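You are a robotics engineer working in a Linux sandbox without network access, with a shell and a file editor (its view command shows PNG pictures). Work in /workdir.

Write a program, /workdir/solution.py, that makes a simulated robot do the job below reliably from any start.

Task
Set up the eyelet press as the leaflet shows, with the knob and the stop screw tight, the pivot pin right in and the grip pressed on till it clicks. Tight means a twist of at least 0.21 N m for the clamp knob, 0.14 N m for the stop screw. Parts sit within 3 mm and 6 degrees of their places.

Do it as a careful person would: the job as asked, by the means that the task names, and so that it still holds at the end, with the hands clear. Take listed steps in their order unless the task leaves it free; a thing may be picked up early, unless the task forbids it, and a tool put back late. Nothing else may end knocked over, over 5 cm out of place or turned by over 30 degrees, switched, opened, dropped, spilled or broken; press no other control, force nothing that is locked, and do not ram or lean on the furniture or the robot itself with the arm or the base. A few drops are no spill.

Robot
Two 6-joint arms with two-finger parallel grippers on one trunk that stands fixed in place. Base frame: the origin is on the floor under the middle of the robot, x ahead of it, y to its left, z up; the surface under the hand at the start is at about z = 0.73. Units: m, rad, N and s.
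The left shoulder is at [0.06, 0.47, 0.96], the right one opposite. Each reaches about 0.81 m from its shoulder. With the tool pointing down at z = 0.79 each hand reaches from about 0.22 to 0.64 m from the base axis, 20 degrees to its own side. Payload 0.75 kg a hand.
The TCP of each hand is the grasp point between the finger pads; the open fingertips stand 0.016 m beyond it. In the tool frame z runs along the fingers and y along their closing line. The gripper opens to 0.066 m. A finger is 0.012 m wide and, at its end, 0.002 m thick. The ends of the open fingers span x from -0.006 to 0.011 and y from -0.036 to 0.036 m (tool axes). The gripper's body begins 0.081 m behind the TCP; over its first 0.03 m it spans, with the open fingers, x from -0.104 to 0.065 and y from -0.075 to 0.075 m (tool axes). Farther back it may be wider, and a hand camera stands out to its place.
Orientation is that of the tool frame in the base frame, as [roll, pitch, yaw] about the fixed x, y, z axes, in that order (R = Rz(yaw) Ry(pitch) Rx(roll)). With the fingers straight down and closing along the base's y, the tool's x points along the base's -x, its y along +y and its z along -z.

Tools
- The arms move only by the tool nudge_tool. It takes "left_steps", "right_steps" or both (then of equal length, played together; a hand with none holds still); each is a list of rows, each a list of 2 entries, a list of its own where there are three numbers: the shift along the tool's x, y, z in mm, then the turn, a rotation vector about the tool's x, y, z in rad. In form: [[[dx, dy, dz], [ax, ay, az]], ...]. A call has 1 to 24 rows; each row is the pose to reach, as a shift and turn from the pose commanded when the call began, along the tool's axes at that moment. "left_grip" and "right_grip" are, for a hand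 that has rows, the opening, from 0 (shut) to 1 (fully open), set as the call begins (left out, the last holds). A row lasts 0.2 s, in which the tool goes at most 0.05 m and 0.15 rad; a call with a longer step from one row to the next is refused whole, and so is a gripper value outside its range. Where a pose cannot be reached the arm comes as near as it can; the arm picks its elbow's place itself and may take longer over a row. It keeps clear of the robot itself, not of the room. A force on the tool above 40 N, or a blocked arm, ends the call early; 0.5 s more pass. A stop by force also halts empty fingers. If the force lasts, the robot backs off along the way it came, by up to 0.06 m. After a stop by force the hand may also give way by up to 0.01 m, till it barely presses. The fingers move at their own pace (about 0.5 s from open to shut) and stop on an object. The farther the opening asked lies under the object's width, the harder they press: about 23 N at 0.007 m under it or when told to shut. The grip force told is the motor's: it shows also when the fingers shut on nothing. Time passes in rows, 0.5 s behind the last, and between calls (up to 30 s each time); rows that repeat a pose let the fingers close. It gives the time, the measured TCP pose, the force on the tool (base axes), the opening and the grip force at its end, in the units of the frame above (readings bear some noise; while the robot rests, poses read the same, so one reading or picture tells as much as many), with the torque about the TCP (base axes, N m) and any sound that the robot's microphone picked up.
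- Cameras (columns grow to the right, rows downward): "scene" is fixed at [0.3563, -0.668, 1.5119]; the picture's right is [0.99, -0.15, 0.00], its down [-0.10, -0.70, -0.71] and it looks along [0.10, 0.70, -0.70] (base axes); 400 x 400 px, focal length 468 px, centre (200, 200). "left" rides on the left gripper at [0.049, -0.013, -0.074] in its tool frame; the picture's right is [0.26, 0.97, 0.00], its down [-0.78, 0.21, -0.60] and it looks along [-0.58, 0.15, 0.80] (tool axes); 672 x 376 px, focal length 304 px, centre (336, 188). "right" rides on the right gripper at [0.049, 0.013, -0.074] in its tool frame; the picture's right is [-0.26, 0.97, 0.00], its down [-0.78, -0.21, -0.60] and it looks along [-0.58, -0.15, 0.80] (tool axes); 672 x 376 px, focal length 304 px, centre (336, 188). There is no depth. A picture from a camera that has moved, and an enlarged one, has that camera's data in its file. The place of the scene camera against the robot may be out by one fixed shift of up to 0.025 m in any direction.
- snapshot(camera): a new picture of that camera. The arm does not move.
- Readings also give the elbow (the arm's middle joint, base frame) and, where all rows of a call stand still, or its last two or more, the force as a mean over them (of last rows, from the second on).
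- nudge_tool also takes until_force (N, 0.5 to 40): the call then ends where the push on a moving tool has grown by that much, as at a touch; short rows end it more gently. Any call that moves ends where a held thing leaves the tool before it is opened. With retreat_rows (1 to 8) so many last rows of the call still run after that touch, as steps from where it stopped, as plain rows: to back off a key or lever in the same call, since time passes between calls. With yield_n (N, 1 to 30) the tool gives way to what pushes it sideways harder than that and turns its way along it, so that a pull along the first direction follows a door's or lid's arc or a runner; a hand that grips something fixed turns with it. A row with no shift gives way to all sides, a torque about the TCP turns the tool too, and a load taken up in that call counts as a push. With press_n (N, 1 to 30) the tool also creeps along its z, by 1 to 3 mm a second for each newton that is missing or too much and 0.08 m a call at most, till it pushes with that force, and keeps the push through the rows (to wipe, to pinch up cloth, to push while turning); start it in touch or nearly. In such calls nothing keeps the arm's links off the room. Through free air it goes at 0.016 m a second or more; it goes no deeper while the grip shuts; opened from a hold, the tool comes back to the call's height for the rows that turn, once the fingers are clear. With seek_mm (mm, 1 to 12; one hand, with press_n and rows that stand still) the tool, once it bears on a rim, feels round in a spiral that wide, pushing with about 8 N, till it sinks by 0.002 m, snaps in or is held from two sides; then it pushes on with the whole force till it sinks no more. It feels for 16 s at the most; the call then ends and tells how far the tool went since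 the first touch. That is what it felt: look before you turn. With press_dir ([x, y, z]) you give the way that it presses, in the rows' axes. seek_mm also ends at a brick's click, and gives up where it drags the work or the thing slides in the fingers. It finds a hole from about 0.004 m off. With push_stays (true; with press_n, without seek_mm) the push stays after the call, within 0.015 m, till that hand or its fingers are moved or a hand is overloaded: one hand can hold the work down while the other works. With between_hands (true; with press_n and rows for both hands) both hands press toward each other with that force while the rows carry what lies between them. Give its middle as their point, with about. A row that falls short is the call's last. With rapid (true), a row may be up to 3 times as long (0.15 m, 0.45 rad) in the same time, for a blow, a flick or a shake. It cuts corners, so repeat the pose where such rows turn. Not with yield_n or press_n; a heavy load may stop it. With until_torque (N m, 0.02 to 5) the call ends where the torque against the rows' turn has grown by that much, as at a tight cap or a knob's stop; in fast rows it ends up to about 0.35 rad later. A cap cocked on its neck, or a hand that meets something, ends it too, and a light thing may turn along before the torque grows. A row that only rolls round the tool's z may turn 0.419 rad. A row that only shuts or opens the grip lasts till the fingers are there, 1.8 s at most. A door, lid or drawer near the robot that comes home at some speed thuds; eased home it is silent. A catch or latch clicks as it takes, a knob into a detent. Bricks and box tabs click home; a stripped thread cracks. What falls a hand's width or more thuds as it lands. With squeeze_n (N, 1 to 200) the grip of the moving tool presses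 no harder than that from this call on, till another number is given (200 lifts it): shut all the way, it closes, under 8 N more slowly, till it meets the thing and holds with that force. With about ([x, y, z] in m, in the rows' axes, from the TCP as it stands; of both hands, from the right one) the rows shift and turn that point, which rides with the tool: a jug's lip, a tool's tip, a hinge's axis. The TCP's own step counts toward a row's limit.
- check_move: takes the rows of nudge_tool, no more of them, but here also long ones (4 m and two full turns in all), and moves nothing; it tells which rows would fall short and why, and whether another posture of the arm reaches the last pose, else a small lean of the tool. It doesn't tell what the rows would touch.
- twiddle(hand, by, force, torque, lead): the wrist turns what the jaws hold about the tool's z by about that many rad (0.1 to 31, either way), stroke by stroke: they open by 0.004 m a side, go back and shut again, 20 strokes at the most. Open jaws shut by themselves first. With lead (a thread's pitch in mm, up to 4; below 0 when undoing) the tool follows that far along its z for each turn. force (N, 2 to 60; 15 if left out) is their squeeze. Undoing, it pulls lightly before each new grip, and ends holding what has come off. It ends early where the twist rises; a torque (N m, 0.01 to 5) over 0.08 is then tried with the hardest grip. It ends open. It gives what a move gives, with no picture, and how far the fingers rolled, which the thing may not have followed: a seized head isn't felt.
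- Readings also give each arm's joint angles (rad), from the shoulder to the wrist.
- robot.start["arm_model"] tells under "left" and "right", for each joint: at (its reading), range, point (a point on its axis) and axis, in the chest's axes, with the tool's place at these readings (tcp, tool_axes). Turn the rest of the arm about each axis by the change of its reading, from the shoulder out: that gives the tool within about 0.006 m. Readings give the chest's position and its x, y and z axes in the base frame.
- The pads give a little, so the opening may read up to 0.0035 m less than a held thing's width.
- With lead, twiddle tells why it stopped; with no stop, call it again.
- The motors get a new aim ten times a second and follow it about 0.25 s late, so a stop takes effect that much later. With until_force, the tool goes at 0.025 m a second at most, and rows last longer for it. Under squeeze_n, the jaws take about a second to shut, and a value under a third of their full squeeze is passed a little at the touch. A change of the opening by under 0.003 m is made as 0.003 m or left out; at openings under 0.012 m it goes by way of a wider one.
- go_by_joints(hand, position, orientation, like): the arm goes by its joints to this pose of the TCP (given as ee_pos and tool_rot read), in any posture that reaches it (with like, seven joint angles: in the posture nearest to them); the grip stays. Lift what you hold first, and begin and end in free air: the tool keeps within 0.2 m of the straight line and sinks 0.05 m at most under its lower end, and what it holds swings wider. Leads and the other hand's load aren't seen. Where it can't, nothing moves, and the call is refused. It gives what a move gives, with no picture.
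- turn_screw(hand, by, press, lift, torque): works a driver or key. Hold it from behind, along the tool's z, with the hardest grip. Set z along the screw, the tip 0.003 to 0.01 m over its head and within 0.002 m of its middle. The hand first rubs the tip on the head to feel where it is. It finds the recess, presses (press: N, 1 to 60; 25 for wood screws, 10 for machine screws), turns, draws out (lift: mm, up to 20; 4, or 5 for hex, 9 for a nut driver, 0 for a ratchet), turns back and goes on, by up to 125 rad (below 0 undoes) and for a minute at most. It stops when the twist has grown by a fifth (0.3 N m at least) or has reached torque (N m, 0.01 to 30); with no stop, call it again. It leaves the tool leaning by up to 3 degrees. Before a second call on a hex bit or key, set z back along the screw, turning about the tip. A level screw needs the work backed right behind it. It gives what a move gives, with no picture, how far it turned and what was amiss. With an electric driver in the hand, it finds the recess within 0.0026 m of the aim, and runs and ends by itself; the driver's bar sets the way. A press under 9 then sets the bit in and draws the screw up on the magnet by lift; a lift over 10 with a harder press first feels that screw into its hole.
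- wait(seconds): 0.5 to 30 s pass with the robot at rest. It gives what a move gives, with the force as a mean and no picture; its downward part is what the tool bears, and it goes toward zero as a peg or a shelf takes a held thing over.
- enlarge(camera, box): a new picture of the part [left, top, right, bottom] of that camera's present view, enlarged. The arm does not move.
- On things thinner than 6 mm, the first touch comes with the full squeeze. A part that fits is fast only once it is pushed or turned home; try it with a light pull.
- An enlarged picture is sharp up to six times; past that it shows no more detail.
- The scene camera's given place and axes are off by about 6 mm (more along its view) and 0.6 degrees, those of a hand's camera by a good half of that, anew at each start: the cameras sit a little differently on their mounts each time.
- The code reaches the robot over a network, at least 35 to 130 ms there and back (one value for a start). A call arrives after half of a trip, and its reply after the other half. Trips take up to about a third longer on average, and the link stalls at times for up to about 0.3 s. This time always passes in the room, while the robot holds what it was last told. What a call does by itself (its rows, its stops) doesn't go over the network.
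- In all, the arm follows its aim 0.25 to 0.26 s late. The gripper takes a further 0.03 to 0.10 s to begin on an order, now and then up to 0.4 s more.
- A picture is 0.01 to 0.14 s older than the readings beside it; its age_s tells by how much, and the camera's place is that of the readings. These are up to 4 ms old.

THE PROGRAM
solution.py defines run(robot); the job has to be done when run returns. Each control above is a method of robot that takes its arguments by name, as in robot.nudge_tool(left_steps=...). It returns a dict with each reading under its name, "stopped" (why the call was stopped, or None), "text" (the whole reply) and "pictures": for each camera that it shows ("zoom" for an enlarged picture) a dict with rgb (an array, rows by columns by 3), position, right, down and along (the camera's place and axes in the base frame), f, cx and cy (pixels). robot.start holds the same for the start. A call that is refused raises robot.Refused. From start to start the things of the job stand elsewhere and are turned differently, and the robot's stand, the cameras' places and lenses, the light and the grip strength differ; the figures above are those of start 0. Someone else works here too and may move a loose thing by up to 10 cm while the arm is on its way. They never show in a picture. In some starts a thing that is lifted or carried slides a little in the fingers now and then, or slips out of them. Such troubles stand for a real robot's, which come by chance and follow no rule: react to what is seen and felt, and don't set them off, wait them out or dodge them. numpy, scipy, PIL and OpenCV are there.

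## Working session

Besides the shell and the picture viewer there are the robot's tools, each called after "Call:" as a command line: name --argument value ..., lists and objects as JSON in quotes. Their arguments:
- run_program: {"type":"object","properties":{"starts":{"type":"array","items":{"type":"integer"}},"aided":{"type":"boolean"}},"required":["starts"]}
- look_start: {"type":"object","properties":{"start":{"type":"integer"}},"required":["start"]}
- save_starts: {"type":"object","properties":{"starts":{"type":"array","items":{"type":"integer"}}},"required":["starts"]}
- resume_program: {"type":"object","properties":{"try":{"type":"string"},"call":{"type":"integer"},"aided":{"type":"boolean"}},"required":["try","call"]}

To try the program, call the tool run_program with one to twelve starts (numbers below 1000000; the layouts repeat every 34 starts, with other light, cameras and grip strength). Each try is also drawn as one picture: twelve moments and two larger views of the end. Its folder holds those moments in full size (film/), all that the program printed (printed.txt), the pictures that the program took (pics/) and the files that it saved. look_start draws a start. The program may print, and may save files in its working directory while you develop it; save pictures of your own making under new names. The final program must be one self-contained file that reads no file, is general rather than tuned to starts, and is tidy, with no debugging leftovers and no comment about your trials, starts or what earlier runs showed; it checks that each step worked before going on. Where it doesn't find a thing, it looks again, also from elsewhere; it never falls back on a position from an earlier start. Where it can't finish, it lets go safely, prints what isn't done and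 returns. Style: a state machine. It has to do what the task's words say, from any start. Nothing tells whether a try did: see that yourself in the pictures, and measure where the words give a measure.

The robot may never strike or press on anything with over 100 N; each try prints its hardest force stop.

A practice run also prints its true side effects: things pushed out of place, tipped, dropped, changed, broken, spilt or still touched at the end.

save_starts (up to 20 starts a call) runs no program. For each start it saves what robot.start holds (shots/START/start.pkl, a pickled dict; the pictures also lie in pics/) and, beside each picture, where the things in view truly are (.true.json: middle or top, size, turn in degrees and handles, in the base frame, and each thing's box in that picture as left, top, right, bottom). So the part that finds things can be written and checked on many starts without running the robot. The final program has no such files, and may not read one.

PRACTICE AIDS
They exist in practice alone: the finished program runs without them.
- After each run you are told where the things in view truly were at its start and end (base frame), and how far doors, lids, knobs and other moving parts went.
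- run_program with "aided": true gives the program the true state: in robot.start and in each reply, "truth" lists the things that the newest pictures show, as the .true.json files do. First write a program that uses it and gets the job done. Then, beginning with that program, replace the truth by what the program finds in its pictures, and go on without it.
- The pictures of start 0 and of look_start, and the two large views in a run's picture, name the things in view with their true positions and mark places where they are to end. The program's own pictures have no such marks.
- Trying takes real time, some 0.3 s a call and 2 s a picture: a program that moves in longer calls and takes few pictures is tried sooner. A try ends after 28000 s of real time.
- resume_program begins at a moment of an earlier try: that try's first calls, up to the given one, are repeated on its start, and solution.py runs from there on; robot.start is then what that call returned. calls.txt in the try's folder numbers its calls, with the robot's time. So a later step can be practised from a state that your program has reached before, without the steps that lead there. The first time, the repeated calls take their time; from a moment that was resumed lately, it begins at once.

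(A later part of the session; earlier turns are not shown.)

```bash
cd /workdir && ls && wc -l src/*.py dev/*.py && cat dev/hooks.py && cat dev/t10.py && cat mk.sh ed.sh ov.sh rg.sh
```

```text
__pycache__
dev
ed.sh
lg.sh
mk.sh
ov.sh
pics
rg.sh
runs
shots
solution.py
src
start0
sur.sh
   143 src/a_base.py
   120 src/b_shape.py
   237 src/c_models.py
   228 src/d_vision.py
   169 src/e_plan.py
    88 src/f_calib.py
   167 src/g_arm.py
   179 src/h_find.py
   390 src/i_sight.py
   213 src/j_hold.py
   224 src/k_work.py
   114 src/l_fit.py
   114 src/m_secure.py
   210 src/n_job.py
    43 dev/ba.py
     6 dev/d10.py
    15 dev/d7.py
     7 dev/ed.py
    18 dev/f1.py
    38 dev/f10.py
    22 dev/f2.py
    31 dev/f3.py
     8 dev/f4.py
    15 dev/f5.py
    37 dev/f6.py
     9 dev/f7.py
    15 dev/f8.py
    13 dev/f9.py
    55 dev/hooks.py
    24 dev/k0.py
    29 dev/k1.py
    33 dev/k2.py
    17 dev/k3.py
     6 dev/k4.py
    17 dev/lay.py
    16 dev/mont.py
    18 dev/p1.py
    12 dev/p10.py
     7 dev/p11.py
    19 dev/p12.py
     9 dev/p13.py
    16 dev/p14.py
    20 dev/p2.py
     8 dev/p3.py
     3 dev/p4.py
    10 dev/p5.py
     8 dev/p6.py
     9 dev/p7.py
    13 dev/p8.py
    16 dev/p9.py
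    30 dev/t1.py
    19 dev/t10.py
    33 dev/t2.py
    28 dev/t3.py
    57 dev/t4.py
    27 dev/t5.py
    13 dev/t6.py
    12 dev/t7.py
    40 dev/t8.py
    26 dev/t9.py
    49 dev/tri.py
    32 dev/util.py
     9 dev/v10.py
    17 dev/v11.py
    12 dev/v12.py
     4 dev/v13.py
    10 dev/v14.py
     7 dev/v15.py
    10 dev/v5.py
    11 dev/v6.py
     9 dev/v7.py
     9 dev/v8.py
    13 dev/v9.py
    26 dev/x8.py
  3741 total

# ---- dev hooks
import os,time,pickle,traceback
np.set_printoptions(precision=2,suppress=True,linewidth=170)
class DEV: calls=0;t0=time.time();n=0;log=open('log.txt','w',buffering=1);truth={};simt=0;rt=0
def note(*a):
    print('[%d]'%DEV.calls,*[('%.3g'%v if abs(v)<100 else '%.1f'%v) if isinstance(v,(float,np.floating)) else v for v in a],file=DEV.log)
def show(tag,view,items=(),others=(),on=True):
    if not on: return
    im=(255*(view.rgb/255.)**(1/1.5)).astype(np.uint8)
    cols=[(255,255,0),(0,255,0),(255,0,255),(0,255,255),(255,0,0),(255,255,255)]
    for k,(shape,T) in enumerate(items):
        for u,v in np.rint(view.project(apply(T,shape.P[view.samples(shape,T,others,3000)]))[0]).astype(int): im[v,u]=cols[k%6]
    os.makedirs('dbg',exist_ok=True);DEV.n+=1;cv2.imwrite('dbg/%04d_%03d_%s.jpg'%(DEV.calls,DEV.n,tag),im[...,::-1],[1,92])
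class Spy:
    def __init__(s,r): s.__dict__['r']=r
    def __getattr__(s,k):
        a=getattr(s.r,k)
        if k in('start','Refused'): return a
        def f(**kw):
            DEV.calls+=1;t=time.time();r=a(**kw);DEV.rt+=time.time()-t
            for t in r.get('truth') or []:
                o=DEV.truth.get(t['name']);c=getattr(DEV,'cell',None);n=NT.get(t['name'])
                if o and c and n and not c.holder(n) and not o.get('held') and (norm(np.subtract(o['centre'],t['centre']))>.0015 or abs(o['tilt']-t['tilt'])>2):
                    note('MOVED',n,'by',np.subtract(t['centre'],o['centre'])@c.calibration.press[:3,:3]/MM,'tilt',o['tilt'],t['tilt'],'since',o['at'])
                DEV.truth[t['name']]=dict(t,at=DEV.calls,held=bool(c and n and c.holder(n)))
            if r.get('stopped'): note('STOPPED',k,r['stopped'])
            if k not in('snapshot','enlarge'):
                ex=[l for l in r['text'].split('\n') if not l.startswith(('time_s','left_','right_','chest','left joints','right joints','stops so far','stopped in'))]
                if ex: note('TEXT',ex)
            return r
        return f
def dump(cell,tag,extra=None):
    r=cell.robot;cell.robot=None
    for a in cell.arms.values(): a.robot=None
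    d=dict(cell={k:v for k,v in vars(cell).items() if k not in('arms','calibration','robot','stances','stance')},cal=vars(cell.calibration),arms={h:{k:v for k,v in vars(a).items() if k not in('robot','calibration','reply')} for h,a in cell.arms.items()},extra=extra if not isinstance(extra,Stance) else dict(vars(extra),hold=vars(extra.hold)),calls=DEV.calls,start=r.start)
    pickle.dump(d,open('state_%s.pkl'%tag,'wb'));note('DUMP',tag,'real',round(time.time()-DEV.t0),'robot',round(DEV.rt))
    cell.robot=r
    for a in cell.arms.values(): a.robot=r
def restore(robot,cls,path):
    d=pickle.load(open(path,'rb'));robot.r.start=d['start'];cell=cls(robot)
    vars(cell).update(d['cell']);vars(cell.calibration).update(d['cal'])
    for h in HANDS: vars(cell.arms[h]).update(d['arms'][h])
    DEV.calls=d['calls'];return cell,d['extra']
TN={'die':'eyelet die','knob':'clamp knob','screw':'stop screw','spring':'return spring','ram':'press ram','pin':'pivot pin','grip':'lever grip','lever':'press lever','shoe':'die shoe','rack':'tooling rack','rest':'lever rest'}
def start_no(): return int(os.getcwd().split('start')[1].split('_')[0])
def tr(c,n):
    t=DEV.truth.get(TN[n])
    if t: note('TRUE',n,apply(inv(c.calibration.press),t['centre'])/MM,'yaw',t['yaw'],'tilt',t['tilt'],'')
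def ft(c,h,tag=''):
    r=c.arms[h].reply;R=c.calibration.press[:3,:3];a=c.arms[h]
    note('FT',tag,h,'F',np.array(r[h+'_ft_force'])@R,'M',np.array(r[h+'_torque'])@R,'pinch',apply(inv(c.calibration.press)@a.tool(),PINCH)/MM,'dq',np.round((a.q-a.aim)/MM),'w',a.width/MM)
def where(c,h):
    n,G=c.held[h];X=inv(c.calibration.press)@c.arms[h].tool()@G
    note('HELD',n,'at',X[:3,3]/MM,'z',X[:3,2]/DEG,'x',X[:3,0]/DEG if n in('shoe','lever') else '')
def verdict(c):
    B=inv(c.calibration.press);out=[]
    for n in SEATS:
        t=DEV.truth.get(TN[n])
        if t: out.append('%s %s'%(n,np.round((apply(B,t['centre'])-middle(n,SEATS[n].T))/MM).astype(int)))
    note('VERDICT',*out)
class DevJob(Job):
    def fetching(self):
        if not hasattr(self,'dumped'): self.dumped=1;dump(self,'sur',DEV.truth)
        return Job.fetching(self)
    def checking(self):
        n=self.part
        try: return Job.checking(self)
        finally: tr(self,n)
def run(robot):
    robot=Spy(robot);c=DEV.cell=DevJob(robot)
    try: c.run()
    except Exception: note(traceback.format_exc());print('CRASH')
    verdict(c);note('END t',c.arms['left'].reply['time_s'],dict(c.troubles));dump(c,'end',DEV.truth)
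#!/bin/bash
cd /workdir && cat src/*.py dev/hooks.py dev/$1.py > solution.py && python -m py_compile solution.py && python -m pyflakes solution.py 2>/dev/null | grep -v "imported but" | head
#!/bin/bash
# usage: bash ed.sh <<'E' ... E   (python with sub/between)
cd /workdir && (echo "from ed import *"; cat) | PYTHONPATH=dev:$PYTHONPATH python -
for d in runs/$1_start${2:-*}; do echo "== $d"; grep -E "TROUBLE|TEXT|Trace|Error|VERDICT|END|DUMP|STOPPED" $d/log.txt | grep -v "torque grew" | cut -c1-${W:-170} | sed 's/  */ /g; s/\[ /[/g' | awk '{k=$0; sub(/^\[[0-9]+\] /,"",k); if(k==p){n++} else {if(n>0)print "   (x" n+1 ")"; n=0; print}; p=k} END{if(n>0)print "   (x" n+1 ")"}'; done
# rg.sh run start from to : log lines between call numbers
awk -v a=$3 -v b=$4 '{n=substr($1,2)+0; if(n>=a&&n<=b)print}' runs/$1_start$2/log.txt | sed "s/  */ /g; s/\[ /[/g; s/ \]/]/g; s/{'foot_top_z': //" | grep -vE "${X:-record| press | near |STATE}" | grep -E "${G:-.}" | cut -c1-${W:-150}
```

```bash
cd /workdir && cat src/a_base.py src/b_shape.py src/c_models.py
```

```text
import collections
import copy
import itertools
import math
from functools import lru_cache

import cv2
import numpy as np
from scipy.optimize import least_squares
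from scipy.spatial import ConvexHull
from scipy.spatial.distance import cdist
from scipy.spatial.transform import Rotation

DEG = math.pi / 180
MM = 0.001
EX, EY, EZ = np.eye(3)
HANDS = ("left", "right")
OTHER = {"left": "right", "right": "left"}
BOARDS = ("rack", "rest")
TURNED = ("die", "knob", "screw", "spring", "ram", "pin", "grip")


# ---------------------------------------------------------------- geometry

def unit(v):
    v = np.asarray(v, float)
    return v / (np.linalg.norm(v, axis=-1, keepdims=True) + 1e-12)


def norm(v):
    return float(np.linalg.norm(v))


def wrap(a):
    return (a + math.pi) % (2 * math.pi) - math.pi


def rot(v):
    """Rotation matrix of a rotation vector."""
    return cv2.Rodrigues(np.asarray(v, float))[0]


def rotvec(R):
    return Rotation.from_matrix(R).as_rotvec()


def pose(R=None, p=(0, 0, 0)):
    T = np.eye(4)
    if R is not None:
        T[:3, :3] = R
    T[:3, 3] = p
    return T


def inv(T):
    return pose(T[:3, :3].T, -T[:3, :3].T @ T[:3, 3])


def apply(T, P):
    return np.asarray(P, float) @ T[:3, :3].T + T[:3, 3]


def shifted(T, d):
    return pose(T[:3, :3], T[:3, 3] + d)


def turned(T, v, about):
    """T turned by the rotation vector v about a point, both in T's parent frame."""
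    R = rot(v)
    return pose(R @ T[:3, :3], R @ (T[:3, 3] - about) + about)


def gap(A, B):
    """Shift and turn, in the parent's axes, that lead from pose A to pose B."""
    return B[:3, 3] - A[:3, 3], rotvec(B[:3, :3] @ A[:3, :3].T)


def blend(A, B, s):
    d, w = gap(A, B)
    return pose(rot(w * s) @ A[:3, :3], A[:3, 3] + d * s)


def swing(a, b):
    """The shortest rotation vector that takes direction a to direction b."""
    c = np.cross(a, b)
    if norm(c) < 1e-9 and np.dot(a, b) < 0:
        return unit(np.cross(a, EX if abs(a[0]) < 0.8 else EY)) * math.pi
    return unit(c) * math.atan2(norm(c), np.dot(a, b))


def heading(v):
    return math.atan2(v[1], v[0])


def tool_axes(yaw, tilt):
    """Fingers down, then leaned by tilt so that they point toward the heading yaw."""
    return rot(EZ * yaw) @ rot(EY * (math.pi - tilt))


# -------------------------------------------------------------- kinematics

SIDE = {"left": -1.0, "right": 1.0}
SHOULDER = {"left": np.array([0.06, 0.47, 0.96]), "right": np.array([0.06, -0.47, 0.96])}
LINKS = np.array([[0, 0, 0], [0.05955, 0, 0.3], [0, 0, 0.2], [0, 0, 0.1], [0, 0, 0.1047], [0, 0, 0.095]])


def joint_frames(hand, q):
    """Points and axes of the six joints, and the tool's pose."""
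    R, p = np.eye(3), SHOULDER[hand].copy()
    points, axes = np.empty((6, 3)), np.empty((6, 3))
    for j in range(6):
        local = EY if j in (1, 2, 4) else EZ * SIDE[hand]
        points[j], axes[j] = p, R @ local
        R = R @ rot(local * q[j])
        p = p + R @ LINKS[j]
    return points, axes, pose(R, p)


def forward(hand, q):
    return joint_frames(hand, q)[2]


def inverse(hand, T, like=None):
    """Joint angles (elbow up) for a tool pose, or None when it is beyond the arm's length."""
    w = T[:3, 3] - (LINKS[4, 2] + LINKS[5, 2]) * T[:3, 2] - SHOULDER[hand]
    upper, fore = norm(LINKS[1]), LINKS[2, 2] + LINKS[3, 2]
    kink = math.atan2(LINKS[1, 0], LINKS[1, 2])
    c = (w @ w - upper ** 2 - fore ** 2) / (2 * upper * fore)
    if abs(c) >= 1:
        return None
    bend = math.acos(c)
    a = heading(w)
    lean = math.atan2(math.hypot(w[0], w[1]), w[2]) - math.atan2(fore * math.sin(bend), upper + fore * c)
    q2, q3 = lean - kink, bend + kink
    W = (rot(EZ * a) @ rot(EY * (q2 + q3))).T @ T[:3, :3]
    q5 = math.acos(min(1, max(-1, W[2, 2])))
    q4, q6 = math.atan2(W[1, 2], W[0, 2]), math.atan2(W[2, 1], -W[2, 0])
    s = SIDE[hand]
    q = np.array([s * a, q2, q3, s * q4, q5, s * q6])
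    if like is None:
        return q
    flipped = np.array([s * a, q2, q3, s * wrap(q4 + math.pi), -q5, s * wrap(q6 + math.pi)])
    return min(q, flipped, key=lambda v: norm(v - like))


# ------------------------------------------------------------------ shapes

ALONG_X = pose(np.array([[0, 0, 1.0], [1, 0, 0], [0, 1, 0]]))
ALONG_Y = pose(np.array([[0, 1.0, 0], [0, 0, 1], [1, 0, 0]]))
UPRIGHT = np.eye(4)


def at(x, y, z=0.0, frame=UPRIGHT):
    return shifted(frame, (x, y, z))


def arc(x, y, r, start, end, n=8):
    return [(x + r * math.cos(a), y + r * math.sin(a)) for a in np.linspace(start, end, n + 1) * DEG]


def rect(x0, x1, y0, y1):
    return [(x0, y0), (x1, y0), (x1, y1), (x0, y1)]


class Shape:
    """A rigid thing: edge samples to find it by, convex pieces for sight and clearance.

    It is drawn up in millimetres and kept in metres.
    """

    def __init__(self, step=1.0):
        self.step, self.bevel, self.opaque, self.rows, self.pieces = step, 0.0, True, [], []

    def edge(self, a, b, n1, n2, frame=UPRIGHT):
        n1, n2 = unit(n1), unit(n2)
        inset = (n1 + n2) * self.bevel * (n1 @ n2 < 0.3)
        a, b = apply(frame, a - inset), apply(frame, b - inset)
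        n = int(norm(b - a) / self.step + 0.3183) or 1
        s = (np.arange(n)[:, None] + 0.5) / n
        rest = np.r_[unit(b - a), frame[:3, :3] @ n1, frame[:3, :3] @ n2, norm(b - a) / n * MM]
        self.rows.append(np.c_[(a + s * (b - a)) * MM, np.tile(rest, (n, 1))])

    def solid(self, points, frame=UPRIGHT):
        self.pieces.append(apply(frame, points) * MM)

    def slab(self, outline, lo, hi, frame=UPRIGHT):
        self.solid([(x, y, z) for x, y in outline for z in (lo, hi)], frame)

    def prism(self, outline, lo, hi, frame=UPRIGHT, foot=True, solid=True):
        """An anticlockwise outline drawn out from lo to hi."""
        P = np.c_[np.array(outline, float), np.zeros(len(outline))]
        Q = np.roll(P, -1, 0)
        N = np.cross(Q - P, EZ)
        for i in range(len(P)):
            self.edge(P[i] + EZ * hi, Q[i] + EZ * hi, N[i], EZ, frame)
            self.edge(P[i] + EZ * lo, P[i] + EZ * hi, N[i], N[i - 1], frame)
            if foot:
                self.edge(P[i] + EZ * lo, Q[i] + EZ * lo, N[i], -EZ, frame)
        if solid:
            self.slab(outline, lo, hi, frame)

    def lathe(self, profile, frame=UPRIGHT, n=40, flute=0.0):
        """A turned surface, with eight flutes if they have a depth; the profile (r, z) runs with the material on its left."""
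        P = np.array(profile, float)
        slope = unit(np.diff(P, axis=0))

        def outward(a):
            return np.array([math.cos(a), math.sin(a), 0]) * (1 - flute * math.sin(4 * a) ** 2)

        def point(i, a):
            return outward(a) * P[i, 0] + EZ * P[i, 1]

        def normal(i, a):
            return np.cross(outward(a + h) - outward(a - h), outward(a) * slope[i, 0] + EZ * slope[i, 1])

        h = math.pi / n
        for a in np.arange(n) * 2 * h:
            for i in range(len(P) - 1):
                if i:
                    self.edge(point(i, a - h), point(i, a + h), normal(i - 1, a), normal(i, a), frame)
                if slope[i, 1] > 0.05:
                    self.edge(point(i, a), point(i + 1, a), normal(i, a - h), normal(i, a + h), frame)

    def rod(self, profile, frame=UPRIGHT):
        self.solid([(x, y, z) for r, z in profile for x, y in arc(0, 0, r, 0, 337.5, 15)], frame)

    def hole(self, r, z, frame=UPRIGHT):
        self.bevel = 0.0
        self.lathe([(r + 1, z), (r, z), (r, z - 1)], frame, 32)

    def done(self):
        planes = [np.unique(ConvexHull(p).equations.round(6), axis=0) for p in self.pieces]
        self.planes = np.vstack(planes)
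        self.starts = np.cumsum([0] + [len(p) for p in planes[:-1]])
        corners = np.vstack(self.pieces)
        self.middle = (corners.min(0) + corners.max(0)) / 2
        self.radius = np.linalg.norm(corners - self.middle, axis=1).max()
        rows = np.vstack(self.rows) if self.rows else np.zeros((0, 13))
        self.P, self.D, self.A, self.B, self.length = rows[:, :3], rows[:, 3:6], rows[:, 6:9], rows[:, 9:12], rows[:, 12]
        self.sharp = (self.A * self.B).sum(1) < math.cos(24 * DEG)
        return self

    def distance(self, P):
        """A lower bound of each point's distance; below zero inside."""
        d = P @ self.planes[:, :3].T + self.planes[:, 3]
        return np.maximum.reduceat(d, self.starts, axis=1).min(1)

    def hides(self, P, eye, grow):
        """Which points the shape, grown by so much, hides from the eye."""
        a = (P @ self.planes[:, :3].T + (self.planes[:, 3] - grow)).astype(np.float32)
        b = (self.planes[:, :3] @ eye + (self.planes[:, 3] - grow)).astype(np.float32)
        rise = b - a
        t = -a / np.where(np.abs(rise) < 1e-9, np.float32(1e-9), rise)
        enter = np.maximum.reduceat(np.where(rise < 0, t, 0), self.starts, axis=1)
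        leave = np.minimum.reduceat(np.where(rise >= 0, t, 1), self.starts, axis=1)
        return (np.maximum(enter, 0) < np.minimum(leave, 1)).any(1)

    def facing(self, eye):
        """The samples that would show as an edge from the eye, and which of them lie on an outline."""
        v = eye - self.P
        a, b = (v * self.A).sum(1) > 0, (v * self.B).sum(1) > 0
        index = np.flatnonzero(np.where(self.sharp, a | b, a != b))
        return index, (a != b)[index]


def V(x):
    return x


def press_shape():
    """Origin on the bench under the ram; x is the way the shoe slides in, y points to the column."""
    s = Shape(1.5)
    w, front, back, r, top = 45.0, -50.0, 110.0, V(10.39), 14.0
    tw, tip, tr = V(27.05), V(-81.97), V(8.43)
    plate = (arc(r - w, front + r, r, 180, 270) + arc(w - r, front + r, r, 270, 360)
             + arc(w - r, back - r, r, 0, 90) + arc(r - w, back - r, r, 90, 180))
    tongue = [(-w, tw)] + arc(tip + tr, tw - tr, tr, 90, 180) + arc(tip + tr, tr - tw, tr, 180, 270) + [(-w, -tw)]
    s.bevel = V(0.0521)
    s.prism(plate + tongue, V(0.2636), top, solid=False)
    s.slab(plate, -2, top)
    s.slab(tongue + [(0, 0)], -2, top)
    s.hole(V(3.24), top, at(V(-59.93), 0))
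    bx, washer, thick = V(32.96), V(6.56), V(1.34)
    for y in (V(-37.98), V(97.91)):
        for x in (-bx, bx):
            s.lathe([(washer, top), (washer, top + thick), (0, top + thick)], at(x, y), 24)
            s.rod([(4.8, top), (4.8, top + 4.8)], at(x, y))
    inner, outer, near, far, high = V(15.42), V(21.10), V(-35.97), V(26.16), V(20.11)
    rail = [(inner, top), (outer, top), (outer, high), (V(16.50), high), (inner, V(18.49))]
    s.prism(rail, near, far, ALONG_X)
    s.prism([(-y, z) for y, z in rail[::-1]], near, far, ALONG_X)
    half, stop, rear, high = V(15.31), V(20.81), V(26.13), V(21.87)
    s.prism([(top, rear), (top, stop), (V(19.74), stop), (high, V(20.20)), (high, rear)], -half, half, ALONG_Y)
    deck, cw, neck, foot = V(120.05), V(14.97), V(12.58), V(46.94)
    spine = [(V(95.83), top), (V(90.01), V(79.75)), (V(81.91), V(106.04)), (V(60.47), deck)]
    throat = [(neck, deck), (neck, V(84.09)), (V(37.93), V(81.83)), (V(51.92), V(65.97)), (V(53.95), V(35.10)), (foot, top)]
    s.prism(spine + throat, -cw, cw, ALONG_X, solid=False)
    for piece in (spine + throat[3:5], spine[2:] + throat[:3], spine[2:] + throat[2:4], spine[:2] + throat[4:]):
        s.slab(piece, -cw, cw, ALONG_X)
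    guide, chin, ring, brim, seat = V(18.73), V(80.02), V(17.02), V(123.00), V(11.56)
    s.lathe([(ring, deck), (ring, brim), (V(12.47), brim), (seat, V(121.92)), (seat, deck), (8, deck)])
    s.bevel = V(0.1276)
    s.lathe([(0, chin), (guide, chin), (guide, deck), (ring, deck)])
    s.rod([(guide, chin), (guide, deck)])
    for a in range(0, 360, 45):
        s.slab(arc(0, 0, ring, a, a + 45, 2) + arc(0, 0, 13, a, a + 45, 1), deck - 1, brim)
    nose = V(10.69)
    s.prism([(-nose, -12)] + arc(0, V(-38.04), nose, 180, 360, 16) + [(nose, -12)], V(100.21), deck)
    py, pz, cheek, slot, face, eye = V(44.05), V(163.91), V(15.94), V(6.47), V(14.45), V(4.44)
    outline = [(py - cheek, deck - 2), (py + cheek, deck - 2)] + arc(py, V(163.77), cheek, 0, 180, 16)
    s.prism(outline, -face, -slot, ALONG_X)
    s.prism(outline, slot, face, ALONG_X)
    s.slab(rect(-slot - 1, slot + 1, py + 9, py + cheek), deck, pz + 6)
    s.rod([(9, face), (9, face + 5)], at(0, py, pz, ALONG_X))
    s.hole(V(7.07), deck)
    s.hole(V(3.42), deck, at(0, V(-37.98)))
    s.hole(eye, face, at(0, py, pz, pose(rot(-EY * 90 * DEG))))
    return s.done()


def finger_shape():
    """One finger in the tool's axes, the inner edge of its tip at y = 0."""
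    s = Shape(0.7)
    toe, end = V(0.0969), V(16.15)
    offset = V(0.1385)
    bx, bz, br = V(19.96), V(-50.93), V(7.20)

    def inner(x, z):
        return np.array([x, offset + toe * (end - z), z])

    tip_back, tip_front, knee, heel = (V(-2.39), end), (V(7.53), end), (V(18.63), V(-39.16)), (V(-26.04), -51)
    outline = [heel, tip_back, tip_front, knee] + arc(bx, bz, br, 45, -45, 6)
    window = [(V(12.96), -47), (V(9.96), V(-43.83)), (V(1.41), V(-1.84)), (V(-15.60), -50)]
    for line in (outline, window):
        for a, b in zip(line, line[1:]):
            s.edge(inner(*a), inner(*b), -EY, np.cross(inner(*b) - inner(*a), EY))
    thick = [(end, V(2.01)), (-6, V(11.77)), (-26, V(20.57))]
    back = [(np.interp(z, [knee[1], end], [knee[0], tip_front[0]]), y, z) for z, y in thick]
    for a, b in zip(back, back[1:]):
        s.edge(a, b, (1, 0, 0.15), (0, 1, 0.4))
    thick += [(-41, 25.7), (-60, 27.5), (-81, 27.5)]
    for piece in ([tip_back, tip_front, (back[2][0], -26), knee, (15, -81), (-25, -81), heel, (-19, -26)],
                  [knee, (0, -50)] + arc(bx, bz, br, 45, -90, 6)):
        s.solid([inner(*p) for p in piece] + [(x, np.interp(-z, *zip(*[(-a, b) for a, b in thick])), z) for x, z in piece])
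    return s.done()


@lru_cache(maxsize=32)
def jaws_shape(width):
    """Both fingers at an opening."""
    s, rows = Shape(), np.vstack(FINGER.rows)
    rows[:, 1] += width / 2
    for side in (1, -1):
        s.rows.append(rows * ([1, side, 1] * 4 + [1]))
        s.pieces += [(p + EY * width / 2) * [1, side, 1] for p in FINGER.pieces]
    return s.done()


def turned_shape(*sections, step=0.5):
    """A turned part from its tip up; each section is a convex stretch of the profile."""
    s = Shape(step)
    profile = [p for section in sections for p in section]
    s.lathe([(0, profile[0][1])] + profile + [(0, profile[-1][1])])
    for section in sections:
        s.rod(section)
    return s


def die_shape():
    stem, r, neck, top = V(6.14), 11.0, V(9.32), V(20.82)
    return turned_shape([(stem - 1, 0), (stem, 1), (stem, neck)], [(r, neck), (r, V(18.61)), (V(9.01), top)],
                        [(V(4.46), top), (V(3.17), V(23.17))]).done()


def knob_shape():
    stem, boss, r, collar, chin, top = V(2.70), V(6.73), 14.0, V(17.91), V(26.00), 39.0
    s = turned_shape([(stem - 0.7, 0), (stem, 0.7), (stem, collar)], [(boss, collar), (boss, chin)])
    head = [(V(12.86), chin), (r, V(26.97)), (r, V(37.04)), (V(11.94), top)]
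    s.lathe([(boss, chin)] + head + [(0, top)], n=64, flute=V(1.33) / r)
    s.rod([(radius - 0.4, z) for radius, z in head])
    return s.done()


def screw_shape():
    stem, boss, r, collar, chin, top = V(2.52), V(5.26), V(10.63), V(9.09), V(23.08), 33.0
    return turned_shape([(stem - 0.7, 0), (stem, 0.7), (stem, collar)], [(boss, collar), (boss, chin)],
                        [(r, chin), (r, top)]).done()


def spring_shape():
    s = Shape(0.8)
    coil, wire, turns, closed, rise, half = V(9.82), V(0.92), V(3.01), V(1.98), V(9.84), V(12.05)
    t = np.linspace(-turns, turns, 217)
    z = 13 + np.interp(t, (-turns, -closed, closed, turns), (-half, -rise, rise, half))
    out = np.c_[np.cos(2 * math.pi * t), np.sin(2 * math.pi * t), 0 * t]
    for a in np.arange(12) * 30 * DEG:
        line = out * (coil + wire * math.cos(a)) + np.outer(z + wire * math.sin(a), EZ)
        for i in range(len(t) - 1):
            faces = [unit(out[i] + out[i + 1]) * math.cos(b) + EZ * math.sin(b) for b in (a - 15 * DEG, a + 15 * DEG)]
            s.edge(line[i], line[i + 1], *faces)
    s.rod([(10.75, 0), (10.75, 26)])
    s.done().sharp[:] = False
    s.opaque = False
    return s


def ram_shape():
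    shaft, r, chin = V(6.94), 13.0, V(99.97)
    return turned_shape([(V(3.00), 0), (shaft, V(7.94)), (shaft, chin)], [(r, chin), (r, V(108.27)), (V(11.48), 110)],
                        step=1).done()


def pin_shape():
    shaft, boss, r, collar, chin, top = V(3.89), V(6.03), V(8.90), V(28.96), V(32.03), 47.0
    return turned_shape([(V(1.65), 0), (shaft, V(1.98)), (shaft, collar)], [(boss, collar), (boss, chin)],
                        [(V(7.64), chin), (r, V(32.52)), (r, V(45.20)), (V(7.36), top)]).done()


def grip_shape():
    r = V(10.67)
    s = turned_shape([(V(9.33), 0), (r, V(0.86)), (r, V(60.08)), (V(7.13), 64)])
    s.hole(V(6.06), 0, pose(rot(EX * math.pi)))
    return s.done()


def lever_shape():
    """Origin in the eye; z runs to the tang, y along the eye, x up."""
    s = Shape(0.8)
    h, w, shoulder, tang, end = V(7.64), V(6.05), V(138.18), V(4.72), V(174.63)
    s.prism([(shoulder, -h), (shoulder, h)] + arc(0, 0, h, 90, 270, 12), -w, w, ALONG_Y)
    profile = [(tang, shoulder), (tang, V(172.45)), (V(2.11), end)]
    s.lathe([(tang + 1, shoulder)] + profile + [(0, end)], n=24)
    s.rod(profile)
    eye = V(4.68)
    for side in (1, -1):
        s.hole(eye, w, pose(rot(EX * side * 90 * DEG)))
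    return s.done()


def shoe_shape():
    """Origin under the die's hole; x is the way it slides in."""
    s = Shape(0.8)
    w, nose, cut, top = V(14.88), V(19.93), V(2.82), V(9.53)
    tail = nose - 106
    s.prism([(tail, -w), (nose - cut, -w), (nose, cut - w), (nose, w - cut), (nose - cut, w), (tail, w)], 0, top)
    s.hole(V(6.38), top)
    s.hole(V(3.63), top, at(V(-60.02), 0))
    return s.done()


def rack_shape():
    s = Shape(1.5)
    top = V(10.86)
    s.prism(rect(-54, 54, -95, 95), 0, top)
    for x, y, r, bore, high in ((V(-28.07), V(62.83), V(14.62), V(8.34), V(42.64)), (V(-28.03), V(0.4236), V(13.50), V(6.49), V(20.59)),
                                (V(28.20), V(0.3781), V(10.45), V(3.40), V(20.56)), (V(28.22), V(62.63), V(10.52), V(3.29), V(30.59)),
                                (V(0.0395), V(-59.90), V(7.07), 0, V(19.51))):
        s.lathe([(r + 1, top), (r, top), (r, high), (0, high)], at(x, y), 32)
        s.rod([(r, top), (r, high)], at(x, y))
        if bore:
            s.hole(bore, high, at(x, y))
    return s.done()


def rest_shape():
    s = Shape(1.5)
    top = V(11.58)
    s.prism(rect(-105, 105, -65, 65), 0, top)
    for block in ((V(-75.20), V(-65.31), V(26.22), V(53.84), 24), (V(19.73), V(29.97), V(26.17), V(54.56), 24),
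                  (V(-72.08), V(-48.14), V(-33.98), V(-20.25), V(24.84)), (V(-72.22), V(-48.03), V(-56.95), V(-45.79), V(17.49)),
                  (V(21.19), V(29.27), V(-46.10), V(-14.01), V(22.08)), (V(57.91), V(66.95), V(-45.86), V(-14.22), V(23.38))):
        s.prism(rect(*block[:4]), top, block[4])
    return s.done()


def boxes_shape(*boxes):
    s = Shape()
    for box in boxes:
        s.slab(rect(*box[:4]), *box[4:])
    return s.done()


def backdrop_shape():
    """The room that is left alone: the leaflet and the wall behind the press, and the workplaces to its sides."""
    s = Shape()
    s.slab([(0, 130), (275, 255), (275, 600), (0, 600)], -1200, 1200, ALONG_Y)
    s.slab(rect(380, 600, -1200, 1200), 0, 1000)
    s.slab(rect(-320, 300, 500, 1200), 0, 70)
    s.slab(rect(-320, 300, -1200, -440), 0, 70)
    return s.done()


FINGER = finger_shape()
SHAPES = {"press": press_shape(), "rack": rack_shape(), "rest": rest_shape(), "shoe": shoe_shape(), "die": die_shape(),
          "knob": knob_shape(), "screw": screw_shape(), "spring": spring_shape(), "ram": ram_shape(),
          "lever": lever_shape(), "pin": pin_shape(), "grip": grip_shape(), "backdrop": backdrop_shape(),
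          "unknown": boxes_shape((-300, 500, -700, 700, 0, 190), (220, 500, -700, 700, 0, 280)),
          "clutter": boxes_shape((-300, 500, -700, 700, 0, 125)),
          "palm": boxes_shape((-35, 35, -75, 75, -110, -81), (-35, 35, -35, 35, -220, -100), (-110, -35, -30, 30, -150, -90),
                              (35, 68, -28, 28, -97, -68))}
```

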